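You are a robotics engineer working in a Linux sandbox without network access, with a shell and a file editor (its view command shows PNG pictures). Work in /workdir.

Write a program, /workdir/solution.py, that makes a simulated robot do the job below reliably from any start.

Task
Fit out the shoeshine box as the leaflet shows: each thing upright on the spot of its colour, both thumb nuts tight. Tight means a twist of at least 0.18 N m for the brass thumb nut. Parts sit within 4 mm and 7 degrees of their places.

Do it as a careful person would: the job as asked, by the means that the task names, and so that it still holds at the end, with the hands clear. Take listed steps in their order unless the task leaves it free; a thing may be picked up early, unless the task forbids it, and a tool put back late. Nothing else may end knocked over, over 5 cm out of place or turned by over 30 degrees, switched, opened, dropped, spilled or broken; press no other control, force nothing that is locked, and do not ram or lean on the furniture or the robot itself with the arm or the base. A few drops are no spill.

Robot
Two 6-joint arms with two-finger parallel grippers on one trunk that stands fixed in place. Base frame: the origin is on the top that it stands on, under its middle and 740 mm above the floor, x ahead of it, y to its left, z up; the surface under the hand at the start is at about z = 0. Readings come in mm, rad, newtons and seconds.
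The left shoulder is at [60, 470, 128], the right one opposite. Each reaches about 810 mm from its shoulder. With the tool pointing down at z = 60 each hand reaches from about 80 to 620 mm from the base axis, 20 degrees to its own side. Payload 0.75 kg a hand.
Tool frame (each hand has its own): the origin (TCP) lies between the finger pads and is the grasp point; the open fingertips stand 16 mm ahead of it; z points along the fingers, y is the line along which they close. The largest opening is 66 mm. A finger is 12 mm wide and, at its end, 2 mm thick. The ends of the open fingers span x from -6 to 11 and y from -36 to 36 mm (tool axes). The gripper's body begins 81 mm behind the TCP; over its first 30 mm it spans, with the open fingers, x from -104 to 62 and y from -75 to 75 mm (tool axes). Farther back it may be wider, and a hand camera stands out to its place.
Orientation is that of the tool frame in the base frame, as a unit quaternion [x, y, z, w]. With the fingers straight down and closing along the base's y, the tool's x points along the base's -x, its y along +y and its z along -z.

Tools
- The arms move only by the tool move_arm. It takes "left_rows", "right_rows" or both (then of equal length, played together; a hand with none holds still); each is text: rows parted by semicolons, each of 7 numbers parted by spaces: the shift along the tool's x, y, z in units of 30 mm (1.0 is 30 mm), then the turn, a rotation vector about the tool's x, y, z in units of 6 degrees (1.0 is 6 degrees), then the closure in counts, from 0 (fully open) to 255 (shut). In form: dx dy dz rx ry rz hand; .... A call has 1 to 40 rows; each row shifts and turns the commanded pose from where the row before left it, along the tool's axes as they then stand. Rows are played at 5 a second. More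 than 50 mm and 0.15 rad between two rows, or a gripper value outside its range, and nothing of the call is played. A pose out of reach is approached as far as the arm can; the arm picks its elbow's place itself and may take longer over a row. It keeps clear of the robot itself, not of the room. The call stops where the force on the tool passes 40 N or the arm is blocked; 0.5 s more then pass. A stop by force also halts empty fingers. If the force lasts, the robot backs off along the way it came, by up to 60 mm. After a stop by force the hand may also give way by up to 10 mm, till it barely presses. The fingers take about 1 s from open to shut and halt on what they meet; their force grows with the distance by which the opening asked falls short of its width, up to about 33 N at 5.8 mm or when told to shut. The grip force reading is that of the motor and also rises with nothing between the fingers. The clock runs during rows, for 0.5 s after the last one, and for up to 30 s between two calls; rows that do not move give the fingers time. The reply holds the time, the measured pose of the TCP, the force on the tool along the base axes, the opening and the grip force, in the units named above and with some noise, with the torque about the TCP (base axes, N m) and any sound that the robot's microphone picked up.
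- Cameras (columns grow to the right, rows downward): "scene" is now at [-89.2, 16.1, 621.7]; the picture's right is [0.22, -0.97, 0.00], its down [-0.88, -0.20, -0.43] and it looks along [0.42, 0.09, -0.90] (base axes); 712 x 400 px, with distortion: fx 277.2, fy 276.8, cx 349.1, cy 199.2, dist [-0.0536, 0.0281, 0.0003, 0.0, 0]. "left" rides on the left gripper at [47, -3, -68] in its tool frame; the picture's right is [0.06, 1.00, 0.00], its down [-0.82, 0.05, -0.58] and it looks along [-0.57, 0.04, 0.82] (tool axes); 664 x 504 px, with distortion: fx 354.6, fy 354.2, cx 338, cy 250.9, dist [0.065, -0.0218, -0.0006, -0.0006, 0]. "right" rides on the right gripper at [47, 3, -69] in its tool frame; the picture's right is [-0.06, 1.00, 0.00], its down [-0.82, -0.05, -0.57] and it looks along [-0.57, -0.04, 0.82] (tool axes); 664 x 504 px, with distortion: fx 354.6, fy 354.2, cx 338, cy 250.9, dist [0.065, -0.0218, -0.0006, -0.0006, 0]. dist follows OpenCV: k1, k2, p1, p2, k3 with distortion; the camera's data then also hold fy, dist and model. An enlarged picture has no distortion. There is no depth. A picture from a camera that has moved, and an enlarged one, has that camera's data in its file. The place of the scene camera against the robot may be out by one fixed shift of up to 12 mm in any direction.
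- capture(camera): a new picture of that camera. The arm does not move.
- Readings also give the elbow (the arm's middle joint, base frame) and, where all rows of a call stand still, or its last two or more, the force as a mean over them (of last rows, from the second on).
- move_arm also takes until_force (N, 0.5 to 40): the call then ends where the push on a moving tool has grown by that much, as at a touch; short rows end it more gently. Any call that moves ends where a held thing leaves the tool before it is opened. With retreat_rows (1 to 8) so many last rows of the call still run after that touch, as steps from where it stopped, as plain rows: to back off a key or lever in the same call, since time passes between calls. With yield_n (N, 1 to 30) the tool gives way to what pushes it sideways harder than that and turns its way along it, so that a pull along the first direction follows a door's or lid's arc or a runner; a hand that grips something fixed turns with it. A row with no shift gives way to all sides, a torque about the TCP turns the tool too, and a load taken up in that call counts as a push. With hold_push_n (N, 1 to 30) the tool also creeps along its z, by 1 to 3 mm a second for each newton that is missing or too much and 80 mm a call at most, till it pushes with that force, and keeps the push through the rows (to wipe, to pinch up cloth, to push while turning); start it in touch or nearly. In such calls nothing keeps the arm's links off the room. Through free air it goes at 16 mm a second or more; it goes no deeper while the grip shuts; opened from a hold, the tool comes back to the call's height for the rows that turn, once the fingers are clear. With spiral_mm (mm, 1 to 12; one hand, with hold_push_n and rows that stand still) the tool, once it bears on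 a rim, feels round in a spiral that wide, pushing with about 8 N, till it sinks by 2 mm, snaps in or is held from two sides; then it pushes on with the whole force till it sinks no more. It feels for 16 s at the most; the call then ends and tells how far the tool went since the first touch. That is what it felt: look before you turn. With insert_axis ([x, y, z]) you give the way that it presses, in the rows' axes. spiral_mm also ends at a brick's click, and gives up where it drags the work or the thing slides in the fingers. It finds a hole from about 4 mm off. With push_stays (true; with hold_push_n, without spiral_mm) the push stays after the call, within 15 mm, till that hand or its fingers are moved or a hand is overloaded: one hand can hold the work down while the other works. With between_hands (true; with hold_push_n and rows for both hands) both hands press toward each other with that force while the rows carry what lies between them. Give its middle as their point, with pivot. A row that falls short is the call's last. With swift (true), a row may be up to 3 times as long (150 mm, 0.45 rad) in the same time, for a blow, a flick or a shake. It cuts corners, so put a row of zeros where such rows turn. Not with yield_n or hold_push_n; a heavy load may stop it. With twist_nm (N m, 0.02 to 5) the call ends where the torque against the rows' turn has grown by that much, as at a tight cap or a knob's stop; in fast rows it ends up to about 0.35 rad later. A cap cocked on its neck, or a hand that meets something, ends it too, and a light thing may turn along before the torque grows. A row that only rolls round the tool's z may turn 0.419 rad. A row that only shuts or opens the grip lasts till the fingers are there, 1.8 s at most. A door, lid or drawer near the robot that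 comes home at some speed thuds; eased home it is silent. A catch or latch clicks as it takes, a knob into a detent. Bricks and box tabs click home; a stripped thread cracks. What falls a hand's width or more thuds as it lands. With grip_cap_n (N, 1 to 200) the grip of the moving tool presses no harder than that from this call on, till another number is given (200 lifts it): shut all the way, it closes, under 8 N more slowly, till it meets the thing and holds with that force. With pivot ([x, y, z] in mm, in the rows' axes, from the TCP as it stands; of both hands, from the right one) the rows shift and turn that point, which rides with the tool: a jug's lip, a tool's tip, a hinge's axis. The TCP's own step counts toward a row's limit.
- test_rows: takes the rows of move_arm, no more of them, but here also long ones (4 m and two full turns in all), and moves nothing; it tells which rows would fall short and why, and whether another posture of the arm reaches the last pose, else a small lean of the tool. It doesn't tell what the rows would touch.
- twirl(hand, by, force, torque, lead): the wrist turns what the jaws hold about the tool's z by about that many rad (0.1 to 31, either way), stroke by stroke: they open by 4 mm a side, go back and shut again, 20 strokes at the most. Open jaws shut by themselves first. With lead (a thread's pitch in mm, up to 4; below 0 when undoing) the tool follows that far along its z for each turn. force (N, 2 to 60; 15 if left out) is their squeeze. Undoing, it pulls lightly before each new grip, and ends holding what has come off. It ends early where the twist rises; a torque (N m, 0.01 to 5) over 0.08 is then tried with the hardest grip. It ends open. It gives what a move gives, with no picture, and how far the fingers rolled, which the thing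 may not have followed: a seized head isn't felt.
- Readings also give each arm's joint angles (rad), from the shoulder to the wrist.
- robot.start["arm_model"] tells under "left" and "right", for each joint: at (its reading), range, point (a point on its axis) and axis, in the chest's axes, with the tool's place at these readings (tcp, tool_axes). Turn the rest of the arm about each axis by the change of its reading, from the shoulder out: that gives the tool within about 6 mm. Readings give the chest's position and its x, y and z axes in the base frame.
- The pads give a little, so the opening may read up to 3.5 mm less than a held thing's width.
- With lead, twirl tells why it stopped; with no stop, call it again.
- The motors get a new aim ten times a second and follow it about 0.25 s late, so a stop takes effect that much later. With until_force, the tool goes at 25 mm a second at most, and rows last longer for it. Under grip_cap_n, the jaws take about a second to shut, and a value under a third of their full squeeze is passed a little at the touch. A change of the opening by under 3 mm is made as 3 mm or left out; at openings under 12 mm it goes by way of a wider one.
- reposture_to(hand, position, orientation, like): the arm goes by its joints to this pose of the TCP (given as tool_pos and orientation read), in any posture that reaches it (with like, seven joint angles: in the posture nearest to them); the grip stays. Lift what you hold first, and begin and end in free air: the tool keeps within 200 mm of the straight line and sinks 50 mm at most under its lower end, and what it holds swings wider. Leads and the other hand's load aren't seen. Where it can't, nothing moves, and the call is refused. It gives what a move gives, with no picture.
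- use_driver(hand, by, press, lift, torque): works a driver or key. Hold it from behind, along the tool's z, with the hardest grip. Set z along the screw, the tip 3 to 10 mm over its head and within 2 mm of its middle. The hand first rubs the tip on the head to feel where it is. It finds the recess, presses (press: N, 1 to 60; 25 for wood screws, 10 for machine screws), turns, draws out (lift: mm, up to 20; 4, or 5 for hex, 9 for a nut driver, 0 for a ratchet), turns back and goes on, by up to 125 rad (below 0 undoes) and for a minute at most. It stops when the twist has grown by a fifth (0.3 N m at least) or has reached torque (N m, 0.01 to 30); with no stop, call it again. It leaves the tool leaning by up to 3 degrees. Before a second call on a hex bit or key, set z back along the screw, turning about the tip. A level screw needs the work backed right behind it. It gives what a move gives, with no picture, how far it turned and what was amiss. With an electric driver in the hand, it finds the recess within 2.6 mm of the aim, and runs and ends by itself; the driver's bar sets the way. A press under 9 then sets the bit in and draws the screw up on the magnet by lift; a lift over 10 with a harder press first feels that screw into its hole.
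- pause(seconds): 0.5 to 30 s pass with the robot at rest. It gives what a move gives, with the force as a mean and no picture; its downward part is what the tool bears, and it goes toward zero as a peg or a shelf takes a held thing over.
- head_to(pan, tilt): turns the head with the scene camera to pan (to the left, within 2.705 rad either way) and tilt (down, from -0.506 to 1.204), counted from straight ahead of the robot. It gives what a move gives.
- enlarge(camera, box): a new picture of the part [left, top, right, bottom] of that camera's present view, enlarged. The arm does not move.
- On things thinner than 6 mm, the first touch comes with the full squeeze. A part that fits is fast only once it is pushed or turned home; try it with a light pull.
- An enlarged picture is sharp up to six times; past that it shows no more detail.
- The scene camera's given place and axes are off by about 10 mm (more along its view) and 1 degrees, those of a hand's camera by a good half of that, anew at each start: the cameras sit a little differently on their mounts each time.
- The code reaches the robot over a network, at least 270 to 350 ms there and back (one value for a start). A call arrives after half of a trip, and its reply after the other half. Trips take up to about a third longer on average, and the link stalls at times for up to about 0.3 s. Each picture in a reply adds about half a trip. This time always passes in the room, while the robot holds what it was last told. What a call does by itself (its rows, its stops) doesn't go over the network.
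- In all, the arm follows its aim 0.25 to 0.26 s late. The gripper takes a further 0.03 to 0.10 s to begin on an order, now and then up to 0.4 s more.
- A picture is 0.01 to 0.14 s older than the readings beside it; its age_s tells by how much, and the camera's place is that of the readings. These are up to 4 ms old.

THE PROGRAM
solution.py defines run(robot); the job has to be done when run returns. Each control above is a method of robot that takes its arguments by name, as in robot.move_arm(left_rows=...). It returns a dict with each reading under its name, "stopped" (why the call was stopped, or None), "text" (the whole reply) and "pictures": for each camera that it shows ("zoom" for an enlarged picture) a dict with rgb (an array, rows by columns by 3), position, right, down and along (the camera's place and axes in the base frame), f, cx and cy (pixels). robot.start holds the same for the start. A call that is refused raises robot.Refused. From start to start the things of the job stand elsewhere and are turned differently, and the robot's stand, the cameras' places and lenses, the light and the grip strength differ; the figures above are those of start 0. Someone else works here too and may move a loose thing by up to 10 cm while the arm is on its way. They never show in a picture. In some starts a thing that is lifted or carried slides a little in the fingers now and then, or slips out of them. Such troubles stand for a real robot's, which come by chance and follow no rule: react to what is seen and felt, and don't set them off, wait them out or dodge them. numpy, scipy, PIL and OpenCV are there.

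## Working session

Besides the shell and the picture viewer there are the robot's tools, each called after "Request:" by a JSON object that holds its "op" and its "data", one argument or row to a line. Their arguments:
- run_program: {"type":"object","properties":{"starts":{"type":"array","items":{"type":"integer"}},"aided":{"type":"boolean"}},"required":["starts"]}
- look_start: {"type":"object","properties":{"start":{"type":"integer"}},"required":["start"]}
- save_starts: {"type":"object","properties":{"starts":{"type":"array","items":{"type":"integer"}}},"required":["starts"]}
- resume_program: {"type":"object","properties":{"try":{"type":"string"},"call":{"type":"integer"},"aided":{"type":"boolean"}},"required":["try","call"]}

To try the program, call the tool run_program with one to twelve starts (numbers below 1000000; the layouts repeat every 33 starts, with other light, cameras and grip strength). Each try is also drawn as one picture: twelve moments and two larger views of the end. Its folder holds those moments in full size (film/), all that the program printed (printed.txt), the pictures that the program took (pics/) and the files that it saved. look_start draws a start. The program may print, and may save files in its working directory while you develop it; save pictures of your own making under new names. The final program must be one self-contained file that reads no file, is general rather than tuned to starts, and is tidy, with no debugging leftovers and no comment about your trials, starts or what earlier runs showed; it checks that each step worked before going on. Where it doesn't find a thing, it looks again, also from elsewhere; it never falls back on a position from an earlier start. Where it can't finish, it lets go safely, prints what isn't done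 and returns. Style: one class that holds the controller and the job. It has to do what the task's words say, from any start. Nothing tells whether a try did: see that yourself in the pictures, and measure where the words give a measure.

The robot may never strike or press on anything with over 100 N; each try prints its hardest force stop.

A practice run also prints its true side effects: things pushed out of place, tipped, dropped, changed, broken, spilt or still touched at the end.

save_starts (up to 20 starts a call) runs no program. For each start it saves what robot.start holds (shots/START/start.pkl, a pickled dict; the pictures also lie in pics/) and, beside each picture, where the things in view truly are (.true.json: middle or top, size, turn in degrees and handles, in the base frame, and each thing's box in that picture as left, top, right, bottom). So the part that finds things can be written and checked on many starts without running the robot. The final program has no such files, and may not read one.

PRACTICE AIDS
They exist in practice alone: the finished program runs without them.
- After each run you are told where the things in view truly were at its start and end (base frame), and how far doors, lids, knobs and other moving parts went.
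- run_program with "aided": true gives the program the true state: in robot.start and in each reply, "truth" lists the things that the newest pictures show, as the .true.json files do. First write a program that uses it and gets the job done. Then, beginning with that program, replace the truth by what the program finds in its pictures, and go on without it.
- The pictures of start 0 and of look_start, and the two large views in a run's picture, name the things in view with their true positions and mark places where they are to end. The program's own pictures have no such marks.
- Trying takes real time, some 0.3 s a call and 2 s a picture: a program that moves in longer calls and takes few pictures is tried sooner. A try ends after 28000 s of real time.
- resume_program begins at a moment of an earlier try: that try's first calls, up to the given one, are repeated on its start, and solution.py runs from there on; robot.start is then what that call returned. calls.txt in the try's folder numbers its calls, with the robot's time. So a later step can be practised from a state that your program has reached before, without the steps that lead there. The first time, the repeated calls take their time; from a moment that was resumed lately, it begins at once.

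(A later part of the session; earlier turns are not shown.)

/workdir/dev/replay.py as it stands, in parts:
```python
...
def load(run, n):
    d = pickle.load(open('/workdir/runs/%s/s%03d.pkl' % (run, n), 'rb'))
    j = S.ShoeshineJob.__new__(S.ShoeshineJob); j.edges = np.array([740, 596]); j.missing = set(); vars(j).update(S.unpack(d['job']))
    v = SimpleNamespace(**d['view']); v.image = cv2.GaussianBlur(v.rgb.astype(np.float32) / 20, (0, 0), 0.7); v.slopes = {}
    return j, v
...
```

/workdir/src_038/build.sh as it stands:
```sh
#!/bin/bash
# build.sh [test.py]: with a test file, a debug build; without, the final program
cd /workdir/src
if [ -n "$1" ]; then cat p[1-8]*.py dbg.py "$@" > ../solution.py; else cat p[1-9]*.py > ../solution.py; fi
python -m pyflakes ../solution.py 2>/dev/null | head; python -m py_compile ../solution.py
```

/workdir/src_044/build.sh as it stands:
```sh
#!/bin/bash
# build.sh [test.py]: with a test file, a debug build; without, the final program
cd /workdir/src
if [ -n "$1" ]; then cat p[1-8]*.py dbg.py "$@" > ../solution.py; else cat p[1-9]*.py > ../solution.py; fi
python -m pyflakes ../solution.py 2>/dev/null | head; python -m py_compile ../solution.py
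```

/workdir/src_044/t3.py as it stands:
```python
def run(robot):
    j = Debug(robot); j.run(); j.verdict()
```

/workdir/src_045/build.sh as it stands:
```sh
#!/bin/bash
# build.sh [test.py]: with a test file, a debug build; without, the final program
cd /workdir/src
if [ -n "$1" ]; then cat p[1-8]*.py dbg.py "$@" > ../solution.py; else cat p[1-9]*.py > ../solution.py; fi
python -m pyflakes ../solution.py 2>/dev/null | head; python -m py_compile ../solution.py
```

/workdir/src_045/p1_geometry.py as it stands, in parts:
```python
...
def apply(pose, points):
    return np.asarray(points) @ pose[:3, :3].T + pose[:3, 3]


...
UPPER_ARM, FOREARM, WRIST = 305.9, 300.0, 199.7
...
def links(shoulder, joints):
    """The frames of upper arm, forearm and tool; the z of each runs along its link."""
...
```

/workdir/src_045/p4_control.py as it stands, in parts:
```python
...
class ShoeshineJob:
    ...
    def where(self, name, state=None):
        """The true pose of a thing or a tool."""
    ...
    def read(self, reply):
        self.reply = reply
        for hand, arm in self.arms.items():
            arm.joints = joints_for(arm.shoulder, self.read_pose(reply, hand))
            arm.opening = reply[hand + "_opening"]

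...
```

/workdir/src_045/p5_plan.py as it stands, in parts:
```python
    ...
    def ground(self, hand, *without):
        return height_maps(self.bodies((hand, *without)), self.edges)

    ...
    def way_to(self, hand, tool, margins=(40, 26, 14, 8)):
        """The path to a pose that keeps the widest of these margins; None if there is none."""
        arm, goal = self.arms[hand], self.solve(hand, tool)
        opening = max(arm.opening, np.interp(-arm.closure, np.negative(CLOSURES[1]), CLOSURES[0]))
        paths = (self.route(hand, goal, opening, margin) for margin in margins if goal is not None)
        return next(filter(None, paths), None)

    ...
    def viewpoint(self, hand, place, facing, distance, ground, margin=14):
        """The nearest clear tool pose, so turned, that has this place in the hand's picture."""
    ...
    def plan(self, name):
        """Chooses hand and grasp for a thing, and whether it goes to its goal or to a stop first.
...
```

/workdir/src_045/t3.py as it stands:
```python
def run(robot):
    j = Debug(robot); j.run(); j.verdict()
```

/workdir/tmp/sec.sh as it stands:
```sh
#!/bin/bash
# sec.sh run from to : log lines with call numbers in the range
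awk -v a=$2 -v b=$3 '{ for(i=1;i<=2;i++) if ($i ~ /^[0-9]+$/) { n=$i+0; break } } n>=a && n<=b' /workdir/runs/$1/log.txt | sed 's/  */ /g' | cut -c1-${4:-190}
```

```bash
cd /workdir; tmp/sec.sh 045_start121 100 200 200 | head -130
```

```text
 100 left sees short divider 1: True 0.98 n164 s4.2 [-2.1 0.1 -3.1 | 0.2 4.4 -0.1] OFF -2.2 1.5 -0.6 yaw 0.2
 in hand [-31.7 -0.1 22.8 | -0.2 -13.6 -0.2] opening 3.9
 100 left sees box: True 0.92 n398 s1.2 OFF -2.1 1.5 -0.7 yaw 0.5
 101 scene sees box: True 0.94 n840 s0.8 OFF -2.0 1.5 -0.7 yaw 0.5
 101 scene sees short divider 1: True 0.81 n34 s1.2 OFF -2.2 1.4 -0.3 yaw 0.2
 103 align 1.6/0.1(-0) 0.8/2.5(0)
 104 left sees short divider 1: True 0.97 n164 s0.6 OFF -2.6 2.5 0.3 yaw 0.7
 in hand [-31.8 -0.1 22.8 | -0.3 -13.7 -0.2] opening 3.9
 104 left sees box: True 0.88 n353 s0.5 // 0.88 n353 s0.1 [-0.1 -0.2 -0.0 | -0.0 0.0 0.0] OFF -2.2 1.6 -0.7 yaw 0.5
 105 scene sees box: True 0.95 n742 s0.7 OFF -2.2 1.5 -0.7 yaw 0.5
 105 scene sees short divider 1: None OFF -2.6 1.4 0.3 yaw 0.7
 108 shuffle 1.0/-0.0 f [-2.0, 5.3, -0.4]
 109 left sees short divider 1: True 0.94 n161 s0.2 OFF -1.9 1.6 -0.3 yaw 0.6
 in hand [-31.8 -0.0 22.9 | -0.2 -13.7 -0.2] opening 3.9
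 109 left sees box: True 0.85 n333 s0.9 // 0.85 n333 s0.7 [0.1 0.2 -0.1 | -0.0 0.0 0.0] OFF -2.0 1.4 -0.7 yaw 0.5
 110 scene sees box: True 0.95 n754 s0.7 OFF -2.0 1.4 -0.7 yaw 0.5
 110 scene sees short divider 1: None OFF -1.9 1.6 -0.2 yaw 0.6
 112 shuffle 0.3/0.1 f [-0.8, 1.5, 0.4]
 113 left sees short divider 1: True 0.97 n151 s0.9 OFF -2.1 1.7 0.1 yaw 0.5
 in hand [-31.7 -0.0 22.8 | -0.3 -13.7 -0.3] opening 3.9
 113 left sees box: True 0.92 n321 s0.8 OFF -1.9 1.4 -0.7 yaw 0.5
 114 scene sees box: True 0.95 n731 s1.0 OFF -1.9 1.4 -0.7 yaw 0.5
 114 scene sees short divider 1: None OFF -2.1 1.7 0.0 yaw 0.5
 115 shuffle 0.3/1.8 f [0.4, 1.5, 1.5]
 116 left sees short divider 1: True 0.99 n140 s0.3 OFF -2.3 2.0 -0.1 yaw 0.6
 in hand [-31.6 0.0 22.7 | -0.3 -13.7 -0.3] opening 3.9
 116 left sees box: True 0.91 n309 s1.0 OFF -2.2 1.6 -0.7 yaw 0.5
 117 scene sees box: True 0.95 n723 s0.8 OFF -2.2 1.5 -0.8 yaw 0.5
 117 scene sees short divider 1: None OFF -2.3 1.9 -0.1 yaw 0.6
 120 shuffle 0.6/-0.5 f [0.3, -0.1, 1.5]
 122 lower True 0.6/1.5(2) 0.5/0.8(3) 0.6/-0.5(4) f [-0.3, -0.3, 4.0]
 123 opening 13.0 -> 13.7 force 0.0
 126 left sees box: True 0.84 n629 s1.2 // 0.84 n629 s1.0 [-0.1 -0.2 0.3 | 0.0 -0.0 -0.1] OFF -2.4 1.7 -0.8 yaw 0.4
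 126 left sees short divider 1: True 0.86 n91 s1.3 // 0.87 n91 s0.7 [-1.6 0.3 0.1 | -0.1 -0.1 -0.0] // 0.77 n101 s1.6 [-1.1 5.5 4.3 | 3.4 -0.7 0.4] OFF -4.1 2.0 0.8 yaw 0.5
 127 scene sees box: True 0.95 n1015 s0.9 OFF -2.3 1.6 -0.8 yaw 0.5
 127 scene sees short divider 1: True 0.81 n50 s1.9 [0.1 -0.3 -0.2 | 0.0 0.0 -0.1] // 0.82 n73 s0.9 [2.0 -0.5 0.0 | -0.1 -0.1 -0.0] // 0.98 n58 s1.3 [0.2 -3.6 2.3 | -4.3 -0.3 0.0] OFF -3.7 -0.0 3.0 ya
STOPOVER short divider 1 [336.5 26.3 14.1 | -4.4 -0.3 7.5]
 129 scene sees box: True 0.94 n1017 s0.6 OFF -2.2 1.5 -0.8 yaw 0.5
 129 scene sees short divider 1: True 0.95 n90 s0.5 OFF -3.3 -0.2 2.7 yaw 0.5
== 129 t327 PLAN short divider 1 right cost 1.1 direct True grasp [-23.9 0.0 40.8 | 0.0 160.5 0.0]
 132 right sees box: True 0.92 n586 s0.5 OFF -2.4 1.4 -0.8 yaw 0.4
 132 right sees short divider 1: True 0.85 n83 s1.3 // 0.90 n82 s1.0 [1.1 0.2 -1.4 | 0.1 -0.1 -0.1] OFF -2.1 -0.1 1.0 yaw 0.4
 133 opening 17.0 -> 17.2 force 0.1
 135 right sees short divider 1: True 1.00 n108 s3.4 [-0.2 2.3 -0.6 | 2.6 -0.0 -0.0] OFF -2.4 1.1 0.3 yaw 0.4
 137 align 1.5/-9.3(0) 0.5/-0.8(1)
 141 lower True 0.5/28.2(1) 1.3/22.4(2) 0.9/15.0(2) 1.1/7.0(3) 1.0/0.2(2) f [-0.9, -2.2, 1.8]
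 142 opening 0.0 -> 3.9 force 32.7
 144 scene sees box: False 0.36 n424 s1.6 [0.1 -0.7 -0.2 | -0.0 -0.0 -0.0] OFF -0.4 6.4 -12.8 yaw 0.4
 149 lower True 8.1/13.8(-9) 1.8/5.7(2) 1.5/3.5(1) 1.2/1.0(1) 1.0/0.9(-2) 1.4/-0.0(3) f [2.3, 8.5, 2.7]
 150 opening 13.0 -> 13.7 force 0.0
TROUBLE 151 the short divider 1 sticks in the box
RECOVER 151
 152 opening 19.7 -> 19.9 force 0.0
 154 opening 66.0 -> 65.5 force 0.1
 157 scene sees box: True 0.94 n1130 s3.7 [-0.5 -0.0 -0.0 | 0.0 0.0 -0.3] OFF -2.0 1.7 -0.8 yaw 1.2
 157 scene sees short divider 1: True 1.00 n51 s0.8 OFF -2.4 1.7 0.3 yaw -0.0
ACCEPTED {'short divider 1'}
== 157 t396 PLAN short divider 2 left cost 3.0 direct True grasp [-25.6 0.0 41.0 | 0.0 150.8 0.0]
 159 left sees holder: True 0.86 n586 s2.3 [-1.5 -4.3 0.2 | 0.0 0.0 -0.1] // 0.85 n585 s1.1 [-1.5 -4.3 0.2 | 0.0 0.0 -0.1] OFF -4.3 1.0 0.0 yaw 0.4
 159 left sees short divider 2: True 0.93 n79 s0.9 OFF -4.1 0.9 0.1 yaw 0.3
 160 opening 17.0 -> 17.6 force 0.0
 162 left sees short divider 2: True 0.98 n122 s1.4 OFF -4.1 0.6 0.2 yaw 0.4
 164 align 2.5/1.1(2) 0.6/0.1(3)
 169 lower True 0.6/29.1(3) 1.4/17.1(3) 1.1/6.1(3) 0.5/3.7(3) 1.1/1.0(4) 1.0/-0.5(3) f [0.4, 1.2, 3.0]
 170 opening 0.0 -> 3.9 force 32.7
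 172 left sees short divider 2: True 0.98 n87 s0.7 OFF -3.9 0.8 -0.1 yaw 0.7
 in hand [-20.6 0.1 25.3 | 0.4 -29.2 -0.3] opening 3.9
 175 left sees short divider 2: True 0.93 n108 s1.1 OFF -0.4 1.8 0.3 yaw 0.2
 in hand [-20.3 0.1 25.0 | 0.2 -29.5 -0.2] opening 3.9
 175 left sees box: True 0.84 n421 s1.6 [-0.0 -0.2 0.2 | 0.0 0.0 -0.1] // 0.84 n420 s1.3 [-0.1 -0.3 0.2 | 0.0 0.0 -0.1] OFF -2.4 1.7 -0.8 yaw 1.1
 176 scene sees box: True 0.93 n402 s1.6 [-0.4 0.3 0.0 | 0.0 0.0 -0.1] OFF -2.2 1.9 -0.8 yaw 1.1
 176 scene sees short divider 2: None OFF -0.2 1.9 0.1 yaw 0.2
 181 align 0.6/4.2(-1) 0.5/7.4(-0) 2.1/5.1(0) 0.4/4.2(1) 0.6/0.0(0)
 182 left sees short divider 2: True 0.94 n112 s0.8 OFF -0.6 2.3 0.2 yaw 0.1
 in hand [-20.2 0.0 25.0 | 0.0 -29.5 -0.2] opening 3.9
 182 left sees box: True 0.88 n373 s1.0 // 0.87 n374 s0.8 [-0.3 0.0 0.0 | 0.0 0.0 0.0] OFF -2.3 2.1 -0.8 yaw 1.1
 183 scene sees box: True 0.95 n400 s0.7 OFF -2.2 2.1 -0.8 yaw 1.1
 183 scene sees short divider 2: None OFF -0.6 2.3 0.2 yaw 0.1
 185 shuffle 1.2/-2.9 f [1.5, -2.1, -0.6]
 186 left sees short divider 2: True 0.92 n114 s0.4 OFF -0.8 2.3 0.2 yaw 0.9
 in hand [-20.2 0.0 24.9 | -0.0 -29.4 -0.1] opening 3.9
 186 left sees box: True 0.93 n273 s1.2 OFF -2.5 1.9 -0.8 yaw 1.1
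 187 scene sees box: True 0.95 n349 s1.2 OFF -2.3 2.0 -0.8 yaw 1.1
 187 scene sees short divider 2: None OFF -0.7 2.3 0.2 yaw 0.9
 189 shuffle 1.8/1.2 f [1.4, -4.9, 2.3]
 190 left sees short divider 2: True 0.73 n89 s2.9 [-1.8 0.1 -0.8 | 0.0 3.0 0.1] // 0.64 n41 s1.6 [-3.9 0.1 -3.5 | 0.1 7.6 -0.0] // 0.73 n31 s2.2 [-11.8 -0.2 -0.2 | -0.3 20.6 -0.1] OFF -0.1 2.1 2.2 ya
 in hand [-19.8 -0.0 24.8 | -0.1 -32.5 -0.2] opening 3.9
 190 left sees box: True 0.90 n251 s0.8 // 0.90 n251 s0.7 [-0.1 -0.0 -0.0 | 0.0 0.0 0.0] OFF -2.4 2.0 -0.8 yaw 1.1
 191 scene sees box: True 0.97 n311 s0.9 OFF -2.3 2.0 -0.8 yaw 1.1
 191 scene sees short divider 2: None OFF -0.0 2.1 2.2 yaw 0.3
 193 shuffle 3.7/9.1 f [-0.1, 2.2, 8.2]
 194 left sees short divider 2: False 0.55 n120 s4.7 [2.6 0.4 2.3 | 0.1 -4.4 0.5] // 0.89 n45 s3.8 [-6.6 0.1 -0.6 | 0.4 13.9 0.1] // 0.84 n46 s1.7 [-3.9 0.2 5.1 | 0.5 9.9 0.2] OFF 0.6 1.8 4.3 yaw 0.3
TROUBLE 194 the short divider 2 has turned in the fingers
RECOVER 194
SET ASIDE 194
PRESENT 196
 198 scene sees left fingers: None 
 198 scene sees short divider 2: True 0.98 n98 s2.9 [-6.1 -0.8 -3.7 | -0.7 11.6 0.1] OFF -1.1 2.0 -0.3 yaw 1.5
 199 left sees short divider 2: True 1.00 n36 s1.9 [-0.4 0.5 0.3 | 0.4 0.3 -0.1] OFF -2.0 2.8 0.2 yaw 1.3
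```

```bash
cd /workdir; tmp/sec.sh 045_start113 190 256 230 | grep -v -E "in hand|opening" | head -70
```

```text
 190 scene sees box: True 0.93 n137 s1.1 OFF -3.6 0.7 -0.6 yaw -0.1
 190 scene sees short divider 1: None OFF -6.5 0.4 2.3 yaw -0.6
 192 shuffle 0.4/1.2 f [-0.1, -2.4, -0.3]
 193 left sees short divider 1: True 0.96 n66 s1.4 OFF -5.8 -0.0 1.6 yaw -0.3
 193 left sees box: True 0.76 n293 s1.0 // 0.77 n292 s0.8 [-0.1 -0.2 0.1 | 0.0 0.0 0.0] OFF -3.8 0.8 -0.6 yaw -0.1
 194 scene sees box: True 0.95 n233 s0.8 OFF -3.8 0.7 -0.6 yaw -0.1
 194 scene sees short divider 1: None OFF -6.9 -0.1 1.6 yaw -0.3
 197 shuffle 0.7/0.1 f [-0.1, -0.4, 1.3]
 198 left sees short divider 1: False 0.58 n70 s4.3 [2.5 0.4 1.6 | -0.1 -3.8 0.4] // 0.56 n30 s2.7 [-2.2 0.1 -0.3 | 0.3 8.2 0.0] // 0.59 n37 s1.4 [1.1 -0.0 -3.3 | 0.1 10.6 -0.2] OFF -7.2 0.2 -2.9 yaw -1.1
TROUBLE 198 the short divider 1 has turned in the fingers
RECOVER 198
SET ASIDE 198
PRESENT 200
 202 scene sees left fingers: None 
 202 scene sees short divider 1: True 0.93 n94 s1.9 [5.8 0.4 1.5 | 0.2 -5.7 0.4] OFF -3.3 0.7 0.6 yaw -0.5
 203 left sees short divider 1: True 0.93 n70 s1.8 [0.1 0.1 -0.3 | -0.5 0.0 -0.1] OFF -3.5 0.4 0.3 yaw -0.6
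 205 left sees short divider 1: True 0.87 n83 s1.7 [0.5 0.3 -0.2 | 0.2 -0.2 0.1] // 0.90 n104 s2.3 [5.8 0.0 3.3 | 0.8 -4.5 -0.7] // 0.88 n108 s1.0 [7.0 0.0 3.0 | 0.7 -4.7 -0.8] OFF -3.0 0.3 -0.2 yaw 0.0
 205 left sees holder: True 0.52 n315 s2.9 [-1.4 0.0 -0.2 | -0.0 0.1 0.0] // 0.84 n383 s1.2 [-2.7 -3.8 0.2 | -0.0 -0.0 0.3] OFF -3.7 1.4 0.1 yaw 0.2
 206 scene sees holder: True 0.94 n706 s1.0 OFF -3.5 1.2 0.1 yaw 0.2
 206 scene sees short divider 1: True 0.99 n169 s2.8 [-0.8 -0.2 -0.0 | 0.1 0.2 0.1] OFF -2.8 0.9 0.7 yaw 0.1
 209 align 1.2/0.2(1) 1.1/-2.4(2) 0.5/-0.5(2)
 210 left sees short divider 1: True 0.97 n73 s1.5 OFF -3.2 0.7 0.5 yaw 0.1
 210 left sees holder: True 0.85 n506 s1.2 // 0.84 n505 s0.6 [0.4 -0.4 -0.1 | -0.0 0.0 -0.0] OFF -3.5 0.9 0.1 yaw 0.2
 211 scene sees holder: True 0.93 n624 s0.8 OFF -3.3 0.9 0.1 yaw 0.2
 211 scene sees short divider 1: True 0.99 n167 s1.5 [-0.1 -0.0 -0.2 | 0.1 0.1 0.0] OFF -2.9 0.7 0.4 yaw 0.1
 213 shuffle 1.2/0.4 f [-0.2, 0.2, 2.5]
 214 left sees short divider 1: True 0.86 n79 s0.8 // 0.93 n81 s1.2 [-2.7 -0.2 1.1 | -0.0 0.4 0.1] // 0.77 n93 s2.5 [-0.1 -1.9 13.5 | 0.8 -8.6 -1.6] OFF -2.8 1.0 0.7 yaw -0.6
 214 left sees holder: True 0.79 n518 s1.9 [0.3 0.7 0.1 | 0.0 0.0 0.0] // 0.79 n517 s0.8 [0.4 0.7 0.1 | 0.0 0.0 0.0] OFF -2.6 0.7 0.1 yaw 0.2
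 215 scene sees holder: True 0.93 n625 s0.7 OFF -2.5 0.8 0.1 yaw 0.2
 215 scene sees short divider 1: True 0.99 n136 s3.7 [0.4 -0.1 -0.6 | 0.0 0.2 -0.1] OFF -2.8 0.6 0.2 yaw 0.3
 216 shuffle 1.3/0.9 f [-0.1, -0.2, 3.1]
 218 lower True 1.3/2.9(3) 1.4/1.1(3) 2.1/-0.1(4) f [-0.8, 0.6, 3.6]
 223 scene sees box: True 0.92 n1213 s0.6 OFF -3.6 0.6 -0.6 yaw -0.2
 223 scene sees long divider: True 0.35 n257 s1.8 [-0.1 0.1 0.1 | 0.0 0.0 0.0] // 0.85 n253 s1.9 [-0.5 3.6 0.0 | -0.0 -0.0 1.8] // 0.92 n258 s1.3 [0.3 -2.7 5.3 | -3.5 -2.6 -0.0] OFF -0.3 0.5 -5.4 yaw 1.7
REVOKED {'long divider'}
== 223 t556 PLAN long divider right cost 0.2 direct True grasp [11.4 -0.0 38.8 | -180.0 0.0 0.0]
 225 right sees box: True 0.93 n695 s0.7 OFF -3.9 0.6 -0.6 yaw -0.3
 225 right sees long divider: True 0.42 n150 s1.4 // 0.93 n120 s1.5 [-3.8 -3.4 0.1 | 0.0 0.0 -1.8] OFF -4.1 4.2 -5.4 yaw -0.2
 228 right sees long divider: True 0.76 n155 s1.2 // 0.76 n155 s0.7 [0.7 0.3 0.2 | -0.0 0.0 0.1] OFF -3.8 3.6 -5.2 yaw -0.1
 230 align 3.4/1.8(2) 1.4/1.0(2)
 234 lower True 1.4/30.0(2) 0.8/17.7(2) 0.5/7.8(1) 1.0/2.9(2) 1.4/-0.6(0) f [-0.7, -3.4, 0.5]
 237 scene sees box: False 0.39 n931 s4.7 [-0.6 -1.7 -0.5 | -0.1 0.0 0.1] OFF -0.9 3.6 -2.6 yaw -0.3
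 240 lower True 6.4/11.3(-8) 1.2/1.6(2) 1.2/1.4(4) 1.3/-0.1(1) f [-0.6, -1.9, 1.1]
TROUBLE 242 the long divider sticks in the box
RECOVER 242
 252 scene sees box: True 0.92 n1214 s3.5 [0.2 -0.1 -0.0 | -0.0 -0.0 0.2] OFF -4.2 0.6 -0.6 yaw -0.1
 252 scene sees long divider: True 0.94 n267 s2.8 [3.7 -0.8 -0.0 | 0.2 0.0 -0.3] OFF -4.7 0.8 0.7 yaw 0.0
ACCEPTED {'long divider'}
== 252 t613 PLAN short divider 1 left cost 3.4 direct True grasp [-27.4 0.0 40.7 | 0.0 141.0 0.0]
 254 left sees holder: False 0.60 n562 s2.7 [0.7 0.6 -0.4 | 0.1 0.1 0.5] // 0.60 n563 s2.5 [0.7 0.6 -0.4 | 0.1 0.1 0.6] OFF -3.5 0.9 0.0 yaw 0.2
 254 left sees short divider 1: True 0.98 n116 s0.3 OFF -3.3 0.7 0.1 yaw -0.0
```

```bash
cd /workdir; ls runs/045_start113/v22* ; tmp/sec.sh 045_start113 70 90 230 | grep -E "long divider" | tail -8
```

```text
runs/045_start113/v222_scene.jpg
runs/045_start113/v223_scene.jpg
runs/045_start113/v225_right.jpg
runs/045_start113/v228_right.jpg
 72 left sees long divider: True 0.99 n138 s0.2 OFF -3.0 0.4 0.1 yaw 0.1
 73 scene sees long divider: True 0.98 n212 s1.4 OFF -3.0 0.2 -0.0 yaw 0.1
 83 left sees long divider: True 0.94 n230 s1.2 OFF -3.6 0.8 0.8 yaw 0.1
 84 scene sees long divider: True 0.95 n223 s1.8 [0.2 0.1 -0.2 | 0.1 -0.0 -0.0] OFF -3.5 0.7 0.6 yaw 0.1
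DONE long divider [0.6 -0.1 -0.3 | 0.3 0.0 0.1]
```

View /workdir/runs/045_start113/v223_scene.jpg

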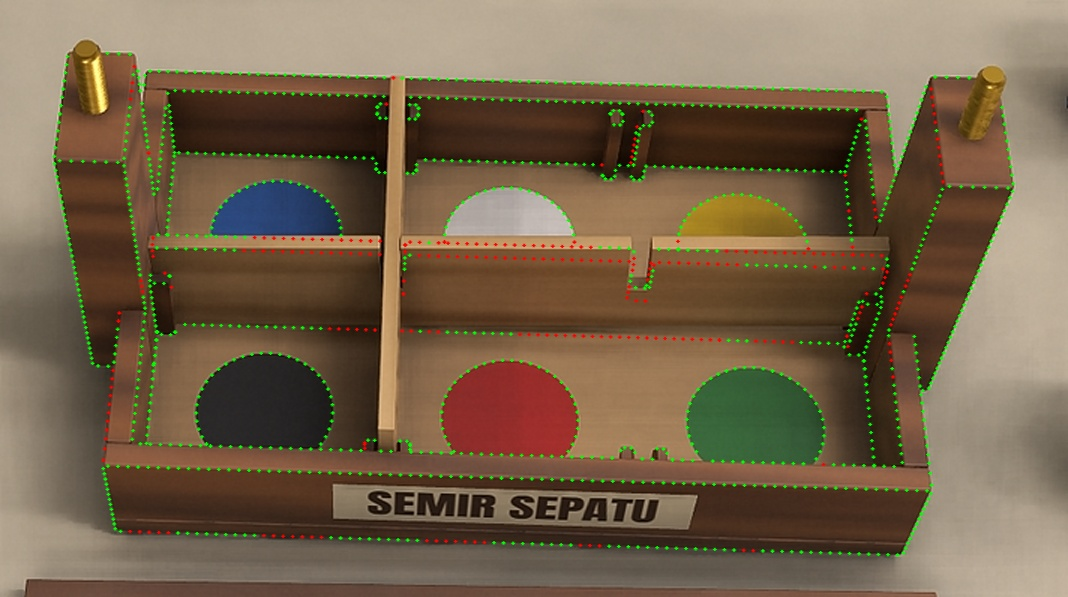

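```bash
cd /workdir; for r in runs/044_* runs/042_* runs/041_* runs/040_*; do if grep -q "STOPOVER short" $r/log.txt 2>/dev/null; then echo $r; grep -E "PLAN|DONE|STOPOVER|TROUBLE|MISPL|REVOK|ACCEPT" $r/log.txt | grep -E "short divider|TROUBLE" | cut -c1-130 | head -8; fi; done
```

```text
runs/044_start100
== 80 t195 PLAN short divider 1 left cost 3.9 direct False grasp [-31.1 0.0 40.0 | 0.0 170.3 0.0]
STOPOVER short divider 1 [421.4 28.3 11.6 | -0.1 0.1 0.2]
== 127 t307 PLAN short divider 1 right cost 1.9 direct True grasp [-34.6 0.0 41.0 | 0.0 150.8 0.0]
DONE short divider 1 [0.0 0.2 0.2 | 0.2 -1.1 180.0]
== 181 t447 PLAN short divider 2 left cost 2.1 direct True grasp [-38.4 0.0 38.8 | 0.0 180.0 0.0]
TROUBLE 186 the left arm stopped on its way: out of reach
== 188 t484 PLAN short divider 2 left cost 2.4 direct True grasp [-29.4 0.0 38.8 | 0.0 180.0 0.0]
DONE short divider 2 [1.1 0.1 -0.2 | 0.0 0.1 179.8]
runs/044_start107
== 82 t204 PLAN short divider 1 left cost 3.1 direct False grasp [-40.1 0.0 40.0 | 0.0 170.3 0.0]
STOPOVER short divider 1 [368.0 13.0 11.7 | 0.0 -0.0 -4.1]
== 130 t324 PLAN short divider 1 right cost 1.1 direct True grasp [-40.1 0.0 40.0 | 0.0 170.3 0.0]
DONE short divider 1 [0.3 -3.0 -0.8 | -3.7 -0.2 0.3]
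== 192 t483 PLAN short divider 2 left cost 1.5 direct True grasp [-29.4 0.0 38.8 | 0.0 180.0 0.0]
DONE short divider 2 [0.3 -0.2 -0.3 | -0.1 -0.1 0.0]
TROUBLE 393 the red jar is not where it was
runs/044_start109
== 86 t209 PLAN short divider 1 left cost 2.9 direct False grasp [-32.9 0.0 40.8 | 0.0 160.5 0.0]
STOPOVER short divider 1 [335.2 -28.7 3.3 | 0.6 2.1 0.7]
== 136 t340 PLAN short divider 1 right cost 0.7 direct True grasp [-40.1 0.0 40.0 | 0.0 170.3 0.0]
DONE short divider 1 [-1.1 0.2 -0.2 | 0.1 -0.0 0.0]
== 182 t462 PLAN short divider 2 left cost 2.4 direct True grasp [-22.1 0.0 40.0 | 0.0 170.3 0.0]
TROUBLE 187 the left arm stopped on its way: out of reach
== 189 t498 PLAN short divider 2 left cost 2.9 direct False grasp [-20.4 0.0 38.8 | 0.0 180.0 0.0]
STOPOVER short divider 2 [208.1 266.6 11.9 | 0.3 -0.1 -85.5]
runs/044_start111
== 85 t210 PLAN short divider 1 left cost 2.6 direct False grasp [-40.1 0.0 40.0 | 0.0 170.3 0.0]
STOPOVER short divider 1 [343.9 11.5 12.3 | -0.3 -0.7 -1.0]
== 136 t339 PLAN short divider 1 right cost 0.7 direct True grasp [-31.1 0.0 40.0 | 0.0 170.3 0.0]
DONE short divider 1 [-0.4 0.0 -0.3 | 0.1 -0.0 0.2]
== 180 t453 PLAN short divider 2 left cost 0.7 direct True grasp [-31.1 0.0 40.0 | 0.0 170.3 0.0]
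DONE short divider 2 [0.5 -0.3 -0.2 | -0.0 -0.1 -0.1]
runs/044_start113
== 87 t202 PLAN short divider 2 left cost 2.4 direct False grasp [-31.1 0.0 40.0 | 0.0 170.3 0.0]
STOPOVER short divider 2 [321.4 -1.9 11.7 | 0.1 -0.0 -1.1]
== 135 t320 PLAN short divider 2 right cost 0.8 direct True grasp [-40.1 0.0 40.0 | 0.0 170.3 0.0]
DONE short divider 2 [-1.1 0.4 -0.1 | 0.1 0.1 -0.1]
== 183 t439 PLAN short divider 1 left cost 0.8 direct True grasp [-40.1 0.0 40.0 | 0.0 170.3 0.0]
DONE short divider 1 [-1.3 -0.3 -0.1 | -0.0 -0.0 -0.0]
TROUBLE 604 the nut 2 is not where it was
TROUBLE 626 the left arm stopped on its way: stopped in row 6 (left hand): the held thing left the tool; the commanded pose is now
```

```bash
cd /workdir; cat dev/replay.py; cat src/t13.py; grep -h -B3 -A1 "out of reach" runs/045_start114/log.txt runs/044_start100/log.txt runs/044_start109/log.txt | cut -c1-330
```

```text
import sys, pickle, importlib.util
spec = importlib.util.spec_from_file_location('sol', '/workdir/solution.py'); S = importlib.util.module_from_spec(spec); sys.modules['sol'] = S; spec.loader.exec_module(S)
globals().update({k: v for k, v in vars(S).items() if not k.startswith('__')})
def load(run, n):
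    d = pickle.load(open('/workdir/runs/%s/s%03d.pkl' % (run, n), 'rb'))
    j = S.ShoeshineJob.__new__(S.ShoeshineJob); j.edges = np.array([740, 596]); j.missing = set(); vars(j).update(S.unpack(d['job']))
    v = SimpleNamespace(**d['view']); v.image = cv2.GaussianBlur(v.rgb.astype(np.float32) / 20, (0, 0), 0.7); v.slopes = {}
    return j, v
def overlay(j, v, names, fits, out, scale=1.5):
    im = cv2.resize(v.rgb[:, :, ::-1], None, fx=scale, fy=scale, interpolation=cv2.INTER_CUBIC)
    for name, f in zip(names, fits):
        if not f: continue
        px = project(v, apply(inverse(j.eye(v)) @ j.where(name) @ twist(f.move), f.edges.points))
        for p, ok in zip(px, f.edges.found): cv2.circle(im, tuple(np.round(((p + .5) * scale - .5) * 16).astype(int).tolist()), 18, (0, 255, 0) if ok else (0, 0, 255), -1, cv2.LINE_AA, 4)
    cv2.imwrite(out, im)
def desc(f): return 'hidden' if not f else 'share %.2f n %d surprise %.1f move %s sd %s' % (f.share, len(f.edges.found), f.surprise, six(twist(f.move)), np.sqrt(np.diag(f.covariance)[:3]))
def run(robot):
    j = Debug(robot); hand = 'left'; arm = j.arms[hand]
    j.park(hand); print(arm.joints, j.reply['left_joint angles'])
    for base in ([-0.07, -0.1, 1.3, 0.0], [-0.5, 0.1, 0.9, 0.1], [-1.7, -0.5, 1.25, 0.3]):
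        j.follow(hand, j.sweep(arm.joints, np.array(base + [1.85, 0.0])))
        for q in np.arange(1.9, 2.21, 0.05):
            ok = j.play(hand, [np.array(base + [q, 0.0])])
            print(round(q, 2), ok, arm.joints, j.reply['left_joint angles'], [l for l in j.reply['text'].split('\n') if 'reach' in l])
            if not ok: break
DONE short divider 1 [-0.2 -0.1 -0.0 | 0.1 -0.0 0.2]
   146 scene sees box: True  0.88 n436 s0.2  // 0.88 n436 s0.1 [-0.0 -0.0 -0.0 | -0.0 -0.0 -0.0]  OFF 3.0 -3.4 -0.6 yaw -0.8
== 146 t349 PLAN short divider 2 left cost 0.6 direct True grasp [-31.1 0.0 40.0 | 0.0 170.3 0.0]
148 move_arm  None left hand out of reach, approached as far as the arm can: row 4 (row 4: joint 5 at its end (1 is at the shoulder); short by 5.0 mm and 0.0 rad)
TROUBLE 150 the left arm stopped on its way: out of reach
RECOVER 150
--
DONE short divider 1 [0.0 0.2 0.2 | 0.2 -1.1 180.0]
   181 scene sees box: True  0.91 n1066 s0.5   OFF 3.6 -6.2 -0.6 yaw -0.1
== 181 t447 PLAN short divider 2 left cost 2.1 direct True grasp [-38.4 0.0 38.8 | 0.0 180.0 0.0]
184 move_arm  None left hand out of reach, approached as far as the arm can: row 16 (row 16: joint 5 at its end (1 is at the shoulder); short by 7.0 mm and 0.0 rad)
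TROUBLE 186 the left arm stopped on its way: out of reach
RECOVER 186
--
DONE short divider 1 [-1.1 0.2 -0.2 | 0.1 -0.0 0.0]
   182 scene sees box: True  0.94 n1051 s0.6   OFF -2.5 -1.2 -0.6 yaw 0.1
== 182 t462 PLAN short divider 2 left cost 2.4 direct True grasp [-22.1 0.0 40.0 | 0.0 170.3 0.0]
185 move_arm  None left hand out of reach, approached as far as the arm can: row 14 (row 14: joint 5 at its end (1 is at the shoulder); short by 12.0 mm and 0.0 rad)
TROUBLE 187 the left arm stopped on its way: out of reach
RECOVER 187
```

```bash
cd /workdir; src/build.sh t3.py; cat > tmp/j5.py <<'E'
import sys; sys.path.insert(0,'/workdir/dev')
from replay import *
import glob
for run, n, name in (('045_start114',146,'short divider 2'),('044_start100',181,'short divider 2'),('044_start109',182,'short divider 2')):
    if not glob.glob('/workdir/runs/%s/s%03d.pkl'%(run,n)): print('none',run); continue
    j,v = load(run,n); j.failures = getattr(j,'failures',Counter())
    p = j.plan(name); hand=p.hand; arm=j.arms[hand]
    facing = j.where(name)@p.grasp; facing[:3,3]=0
    place = apply(j.where(name),(0,0,22))
    tool = j.viewpoint(hand, place, facing, 190, j.ground(hand))
    path = j.way_to(hand, tool)
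    print(run, hand, 'start', arm.joints)
    for k,q in enumerate(path):
        f = links(np.zeros(3), q); w = apply(f[1],(0,0,FOREARM))
        print('  ',k+1,q,'out %.0f'%math.hypot(*w[:2]), 'signed %.0f'%(UPPER_ARM*math.sin(q[1])+FOREARM*math.sin(q[1]+q[2])))
E
python tmp/j5.py
```

```text
Traceback (most recent call last):
  File "/workdir/tmp/j5.py", line 11, in <module>
    path = j.way_to(hand, tool)
  File "/workdir/solution.py", line 1377, in way_to
    arm, goal = self.arms[hand], self.solve(hand, tool)
                                 ~~~~~~~~~~^^^^^^^^^^^^
  File "/workdir/solution.py", line 906, in solve
    true = joints_for(np.zeros(3), inverse(base) @ tool)
                                   ~~~~~~~~~~~~~~^~~~~~
ValueError: matmul: Input operand 1 does not have enough dimensions (has 0, gufunc core with signature (n?,k),(k,m?)->(n?,m?) requires 1)
```

```bash
cd /workdir; python - <<'E'
import re
s=open('tmp/j5.py').read()
s=s.replace("    tool = j.viewpoint(hand, place, facing, 190, j.ground(hand))\n    path = j.way_to(hand, tool)\n",
"""    for fi, turned in enumerate([facing]+[j.facing(hand, place, yaw, lean) for yaw, lean in ((0, 0.1), (0, 0.35), (0.9, 0.3), (-0.9, 0.3), (0, -0.25), (0, 0.6))]):
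        tool = j.viewpoint(hand, place, turned, 190, j.ground(hand))
        path = tool is not None and j.way_to(hand, tool)
        if path: print('facing', fi, place); break
""")
open('tmp/j5.py','w').write(s)
E
python tmp/j5.py
```

```text
facing 2 [198.34 261.29  34.04]
045_start114 left start [-1.08  0.35  1.49 -0.01  1.23 -0.02]
   1 [-1.08  0.33  1.45 -0.01  1.3  -0.02] out 394 signed 394
   2 [-1.08  0.32  1.39 -0.01  1.36 -0.02] out 394 signed 394
   3 [-1.08  0.31  1.34 -0.01  1.42 -0.02] out 394 signed 394
   4 [-1.08  0.31  1.27 -0.01  1.49 -0.02] out 394 signed 394
   5 [-1.08  0.31  1.2  -0.01  1.56 -0.02] out 394 signed 394
   6 [-1.08  0.31  1.2  -0.01  1.56 -0.02] out 394 signed 394
   7 [-1.08  0.35  1.17 -0.01  1.56 -0.02] out 405 signed 405
   8 [-1.08  0.39  1.13 -0.01  1.56 -0.02] out 416 signed 416
   9 [-1.08  0.43  1.09 -0.01  1.56 -0.02] out 426 signed 426
   10 [-1.08  0.46  1.05 -0.01  1.56 -0.02] out 436 signed 436
   11 [-1.08  0.5   1.02 -0.01  1.56 -0.02] out 447 signed 447
   12 [-1.08  0.54  0.98 -0.01  1.56 -0.02] out 457 signed 457
   13 [-1.08  0.58  0.94 -0.01  1.56 -0.02] out 466 signed 466
   14 [-1.08  0.61  0.9  -0.01  1.56 -0.02] out 476 signed 476
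   15 [-1.1   0.57  0.92 -0.    1.58 -0.04] out 464 signed 464
   16 [-1.12  0.53  0.93  0.01  1.6  -0.06] out 451 signed 451
   17 [-1.14  0.48  0.94  0.01  1.62 -0.08] out 438 signed 438
   18 [-1.17  0.44  0.95  0.02  1.65 -0.1 ] out 425 signed 425
   19 [-1.19  0.39  0.97  0.03  1.67 -0.12] out 410 signed 410
   20 [-1.21  0.35  0.98  0.04  1.69 -0.14] out 396 signed 396
   21 [-1.23  0.3   0.99  0.05  1.71 -0.16] out 380 signed 380
   22 [-1.25  0.26  1.    0.06  1.74 -0.18] out 365 signed 365
   23 [-1.27  0.22  1.01  0.07  1.76 -0.2 ] out 348 signed 348
   24 [-1.29  0.17  1.03  0.08  1.78 -0.22] out 332 signed 332
   25 [-1.31  0.13  1.04  0.09  1.8  -0.24] out 315 signed 315
   26 [-1.34  0.08  1.05  0.1   1.83 -0.26] out 297 signed 297
   27 [-1.36  0.04  1.06  0.11  1.85 -0.28] out 280 signed 280
   28 [-1.38 -0.01  1.08  0.12  1.87 -0.3 ] out 262 signed 262
   29 [-1.4  -0.05  1.09  0.13  1.89 -0.32] out 244 signed 244
   30 [-1.42 -0.09  1.1   0.14  1.92 -0.34] out 225 signed 225
   31 [-1.44 -0.14  1.11  0.15  1.94 -0.36] out 206 signed 206
   32 [-1.46 -0.18  1.13  0.16  1.96 -0.38] out 188 signed 188
   33 [-1.49 -0.23  1.14  0.17  1.99 -0.4 ] out 169 signed 169
   34 [-1.51 -0.27  1.15  0.18  2.01 -0.42] out 150 signed 150
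   35 [-1.53 -0.31  1.16  0.19  2.03 -0.44] out 130 signed 130
   36 [-1.55 -0.36  1.18  0.2   2.05 -0.47] out 111 signed 111
   37 [-1.57 -0.4   1.19  0.21  2.08 -0.49] out 92 signed 92
   38 [-1.59 -0.45  1.2   0.22  2.1  -0.51] out 73 signed 73
   39 [-1.59 -0.48  1.24  0.22  2.1  -0.51] out 63 signed 63
   40 [-1.59 -0.52  1.27  0.22  2.1  -0.51] out 52 signed 52
   41 [-1.59 -0.56  1.31  0.22  2.1  -0.51] out 43 signed 43
   42 [-1.59 -0.6   1.35  0.22  2.1  -0.51] out 33 signed 33
   43 [-1.59 -0.63  1.39  0.22  2.1  -0.51] out 24 signed 24
   44 [-1.59 -0.67  1.42  0.22  2.1  -0.51] out 15 signed 15
   45 [-1.59 -0.71  1.46  0.22  2.1  -0.51] out 6 signed 6
   46 [-1.59 -0.75  1.5   0.22  2.1  -0.51] out 3 signed -3
   47 [-1.59 -0.75  1.5   0.22  2.1  -0.51] out 3 signed -3
   48 [-1.59 -0.71  1.5   0.22  2.1  -0.51] out 13 signed 13
   49 [-1.59 -0.75  1.59  0.21  2.05 -0.51] out 13 signed 13
   50 [-1.58 -0.79  1.68  0.2   2.01 -0.52] out 13 signed 13
   51 [-1.58 -0.83  1.76  0.2   1.96 -0.53] out 13 signed 13
   52 [-1.57 -0.87  1.84  0.19  1.92 -0.53] out 13 signed 13
   53 [-1.56 -0.91  1.92  0.19  1.88 -0.53] out 13 signed 13
   54 [-1.56 -0.94  1.99  0.18  1.84 -0.54] out 13 signed 13
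   55 [-1.55 -0.98  2.07  0.18  1.8  -0.54] out 13 signed 13
   56 [-1.55 -1.01  2.14  0.18  1.76 -0.54] out 13 signed 13
   57 [-1.54 -1.04  2.21  0.17  1.72 -0.55] out 13 signed 13
facing 3 [190.27 280.    34.02]
044_start100 left start [-0.06 -0.17  1.55  0.01  1.78  0.04]
   1 [-0.06 -0.17  1.55  0.01  1.78  0.04] out 244 signed 244
   2 [-0.06 -0.13  1.51  0.01  1.78  0.04] out 256 signed 256
   3 [-0.06 -0.09  1.47  0.01  1.78  0.04] out 267 signed 267
   4 [-0.06 -0.05  1.44  0.01  1.78  0.04] out 279 signed 279
   5 [-0.06 -0.02  1.4   0.01  1.78  0.04] out 290 signed 290
   6 [-0.06  0.02  1.36  0.01  1.78  0.04] out 301 signed 301
   7 [-0.06  0.06  1.32  0.01  1.78  0.04] out 313 signed 313
   8 [-0.06  0.1   1.29  0.01  1.78  0.04] out 324 signed 324
   9 [-0.06  0.13  1.25  0.01  1.78  0.04] out 336 signed 336
   10 [-0.11  0.13  1.27  0.02  1.76 -0.01] out 335 signed 335
   11 [-0.15  0.12  1.29  0.03  1.75 -0.05] out 335 signed 335
   12 [-0.2   0.12  1.31  0.04  1.73 -0.1 ] out 334 signed 334
   13 [-0.24  0.12  1.34  0.05  1.71 -0.15] out 333 signed 333
   14 [-0.29  0.11  1.36  0.06  1.7  -0.2 ] out 332 signed 332
   15 [-0.33  0.11  1.38  0.07  1.68 -0.25] out 331 signed 331
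   16 [-0.38  0.1   1.4   0.08  1.66 -0.3 ] out 330 signed 330
   17 [-0.42  0.1   1.42  0.09  1.64 -0.34] out 329 signed 329
   18 [-0.47  0.09  1.44  0.1   1.63 -0.39] out 328 signed 328
   19 [-0.51  0.09  1.47  0.11  1.61 -0.44] out 326 signed 326
   20 [-0.55  0.08  1.49  0.12  1.59 -0.49] out 325 signed 325
   21 [-0.6   0.08  1.51  0.13  1.58 -0.54] out 323 signed 323
   22 [-0.64  0.07  1.53  0.14  1.56 -0.59] out 322 signed 322
   23 [-0.69  0.07  1.55  0.15  1.54 -0.63] out 320 signed 320
   24 [-0.73  0.06  1.57  0.16  1.53 -0.68] out 318 signed 318
   25 [-0.78  0.06  1.6   0.17  1.51 -0.73] out 316 signed 316
   26 [-0.82  0.05  1.62  0.18  1.49 -0.78] out 314 signed 314
   27 [-0.87  0.05  1.64  0.19  1.47 -0.83] out 312 signed 312
   28 [-0.91  0.04  1.66  0.2   1.46 -0.88] out 310 signed 310
   29 [-0.96  0.04  1.68  0.21  1.44 -0.92] out 308 signed 308
   30 [-1.    0.03  1.71  0.22  1.42 -0.97] out 306 signed 306
   31 [-1.05  0.03  1.73  0.23  1.41 -1.02] out 303 signed 303
   32 [-1.09  0.02  1.75  0.24  1.39 -1.07] out 301 signed 301
   33 [-1.13  0.02  1.77  0.25  1.37 -1.12] out 298 signed 298
   34 [-1.18  0.01  1.79  0.26  1.36 -1.17] out 296 signed 296
   35 [-1.22  0.01  1.81  0.27  1.34 -1.21] out 293 signed 293
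   36 [-1.27  0.    1.84  0.28  1.32 -1.26] out 290 signed 290
   37 [-1.31 -0.    1.86  0.29  1.3  -1.31] out 287 signed 287
   38 [-1.36 -0.01  1.88  0.3   1.29 -1.36] out 285 signed 285
   39 [-1.4  -0.01  1.9   0.31  1.27 -1.41] out 281 signed 281
   40 [-1.45 -0.02  1.92  0.32  1.25 -1.46] out 278 signed 278
   41 [-1.49 -0.02  1.94  0.33  1.24 -1.5 ] out 275 signed 275
   42 [-1.54 -0.03  1.97  0.34  1.22 -1.55] out 272 signed 272
   43 [-1.54 -0.06  2.    0.34  1.22 -1.55] out 260 signed 260
   44 [-1.54 -0.1   2.04  0.34  1.22 -1.55] out 249 signed 249
   45 [-1.54 -0.14  2.08  0.34  1.22 -1.55] out 238 signed 238
   46 [-1.54 -0.18  2.12  0.34  1.22 -1.55] out 226 signed 226
   47 [-1.54 -0.21  2.15  0.34  1.22 -1.55] out 215 signed 215
   48 [-1.54 -0.25  2.19  0.34  1.22 -1.55] out 204 signed 204
   49 [-1.54 -0.29  2.23  0.34  1.22 -1.55] out 193 signed 193
   50 [-1.54 -0.33  2.27  0.34  1.22 -1.55] out 182 signed 182
   51 [-1.54 -0.33  2.27  0.34  1.22 -1.55] out 182 signed 182
facing 2 [141.28 260.7   33.99]
044_start109 left start [-0.07 -0.16  1.55  0.02  1.75  0.06]
   1 [-0.07 -0.15  1.47  0.02  1.81  0.06] out 247 signed 247
   2 [-0.07 -0.13  1.39  0.02  1.88  0.06] out 247 signed 247
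   3 [-0.07 -0.11  1.3   0.02  1.95  0.06] out 247 signed 247
   4 [-0.07 -0.11  1.3   0.02  1.95  0.06] out 247 signed 247
   5 [-0.07 -0.07  1.26  0.02  1.95  0.06] out 258 signed 258
   6 [-0.07 -0.03  1.22  0.02  1.95  0.06] out 270 signed 270
   7 [-0.07  0.01  1.19  0.02  1.95  0.06] out 281 signed 281
   8 [-0.07  0.04  1.15  0.02  1.95  0.06] out 293 signed 293
   9 [-0.07  0.08  1.11  0.02  1.95  0.06] out 304 signed 304
   10 [-0.07  0.12  1.07  0.02  1.95  0.06] out 316 signed 316
   11 [-0.07  0.16  1.04  0.02  1.95  0.06] out 327 signed 327
   12 [-0.07  0.19  1.    0.02  1.95  0.06] out 338 signed 338
   13 [-0.12  0.18  1.01  0.03  1.95  0.05] out 331 signed 331
   14 [-0.17  0.16  1.01  0.03  1.95  0.03] out 325 signed 325
   15 [-0.22  0.14  1.02  0.04  1.95  0.02] out 318 signed 318
   16 [-0.27  0.12  1.03  0.04  1.96  0.01] out 311 signed 311
   17 [-0.32  0.1   1.03  0.05  1.96 -0.  ] out 304 signed 304
   18 [-0.37  0.08  1.04  0.05  1.96 -0.01] out 297 signed 297
   19 [-0.42  0.07  1.05  0.06  1.96 -0.02] out 290 signed 290
   20 [-0.47  0.05  1.06  0.07  1.96 -0.04] out 283 signed 283
   21 [-0.52  0.03  1.06  0.07  1.97 -0.05] out 275 signed 275
   22 [-0.56  0.01  1.07  0.08  1.97 -0.06] out 268 signed 268
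   23 [-0.61 -0.01  1.08  0.08  1.97 -0.07] out 261 signed 261
   24 [-0.66 -0.03  1.08  0.09  1.97 -0.08] out 254 signed 254
   25 [-0.71 -0.04  1.09  0.1   1.97 -0.09] out 246 signed 246
   26 [-0.76 -0.06  1.1   0.1   1.98 -0.1 ] out 239 signed 239
   27 [-0.81 -0.08  1.11  0.11  1.98 -0.12] out 232 signed 232
   28 [-0.86 -0.1   1.11  0.11  1.98 -0.13] out 224 signed 224
   29 [-0.91 -0.12  1.12  0.12  1.98 -0.14] out 217 signed 217
   30 [-0.96 -0.14  1.13  0.13  1.98 -0.15] out 210 signed 210
   31 [-1.01 -0.15  1.13  0.13  1.99 -0.16] out 202 signed 202
   32 [-1.05 -0.17  1.14  0.14  1.99 -0.17] out 195 signed 195
   33 [-1.1  -0.19  1.15  0.14  1.99 -0.19] out 187 signed 187
   34 [-1.15 -0.21  1.16  0.15  1.99 -0.2 ] out 180 signed 180
   35 [-1.2  -0.23  1.16  0.15  1.99 -0.21] out 172 signed 172
   36 [-1.25 -0.25  1.17  0.16  2.   -0.22] out 165 signed 165
   37 [-1.3  -0.26  1.18  0.17  2.   -0.23] out 157 signed 157
   38 [-1.35 -0.28  1.18  0.17  2.   -0.24] out 150 signed 150
   39 [-1.4  -0.3   1.19  0.18  2.   -0.25] out 142 signed 142
   40 [-1.45 -0.32  1.2   0.18  2.   -0.27] out 135 signed 135
   41 [-1.5  -0.34  1.2   0.19  2.01 -0.28] out 127 signed 127
   42 [-1.54 -0.36  1.21  0.2   2.01 -0.29] out 120 signed 120
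   43 [-1.59 -0.37  1.22  0.2   2.01 -0.3 ] out 112 signed 112
   44 [-1.64 -0.39  1.23  0.21  2.01 -0.31] out 105 signed 105
   45 [-1.69 -0.41  1.23  0.21  2.02 -0.32] out 97 signed 97
   46 [-1.69 -0.45  1.27  0.21  2.02 -0.32] out 87 signed 87
   47 [-1.69 -0.49  1.31  0.21  2.02 -0.32] out 77 signed 77
   48 [-1.69 -0.52  1.35  0.21  2.02 -0.32] out 67 signed 67
   49 [-1.69 -0.56  1.38  0.21  2.02 -0.32] out 57 signed 57
   50 [-1.69 -0.6   1.42  0.21  2.02 -0.32] out 47 signed 47
   51 [-1.69 -0.64  1.46  0.21  2.02 -0.32] out 38 signed 38
   52 [-1.69 -0.67  1.5   0.21  2.02 -0.32] out 29 signed 29
   53 [-1.69 -0.71  1.53  0.21  2.02 -0.32] out 20 signed 20
   54 [-1.69 -0.71  1.53  0.21  2.02 -0.32] out 20 signed 20
   55 [-1.69 -0.75  1.62  0.21  1.97 -0.33] out 20 signed 20
   56 [-1.68 -0.79  1.71  0.2   1.92 -0.33] out 19 signed 19
   57 [-1.67 -0.83  1.79  0.2   1.88 -0.34] out 19 signed 19
   58 [-1.67 -0.87  1.87  0.19  1.84 -0.34] out 19 signed 19
   59 [-1.66 -0.9   1.94  0.19  1.79 -0.34] out 19 signed 19
   60 [-1.66 -0.94  2.02  0.19  1.75 -0.34] out 18 signed 18
   61 [-1.65 -0.97  2.09  0.18  1.71 -0.34] out 18 signed 18
   62 [-1.65 -1.    2.16  0.18  1.67 -0.34] out 18 signed 18
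   63 [-1.64 -1.03  2.23  0.18  1.63 -0.35] out 18 signed 18
   64 [-1.63 -1.06  2.3   0.18  1.59 -0.35] out 18 signed 18
```

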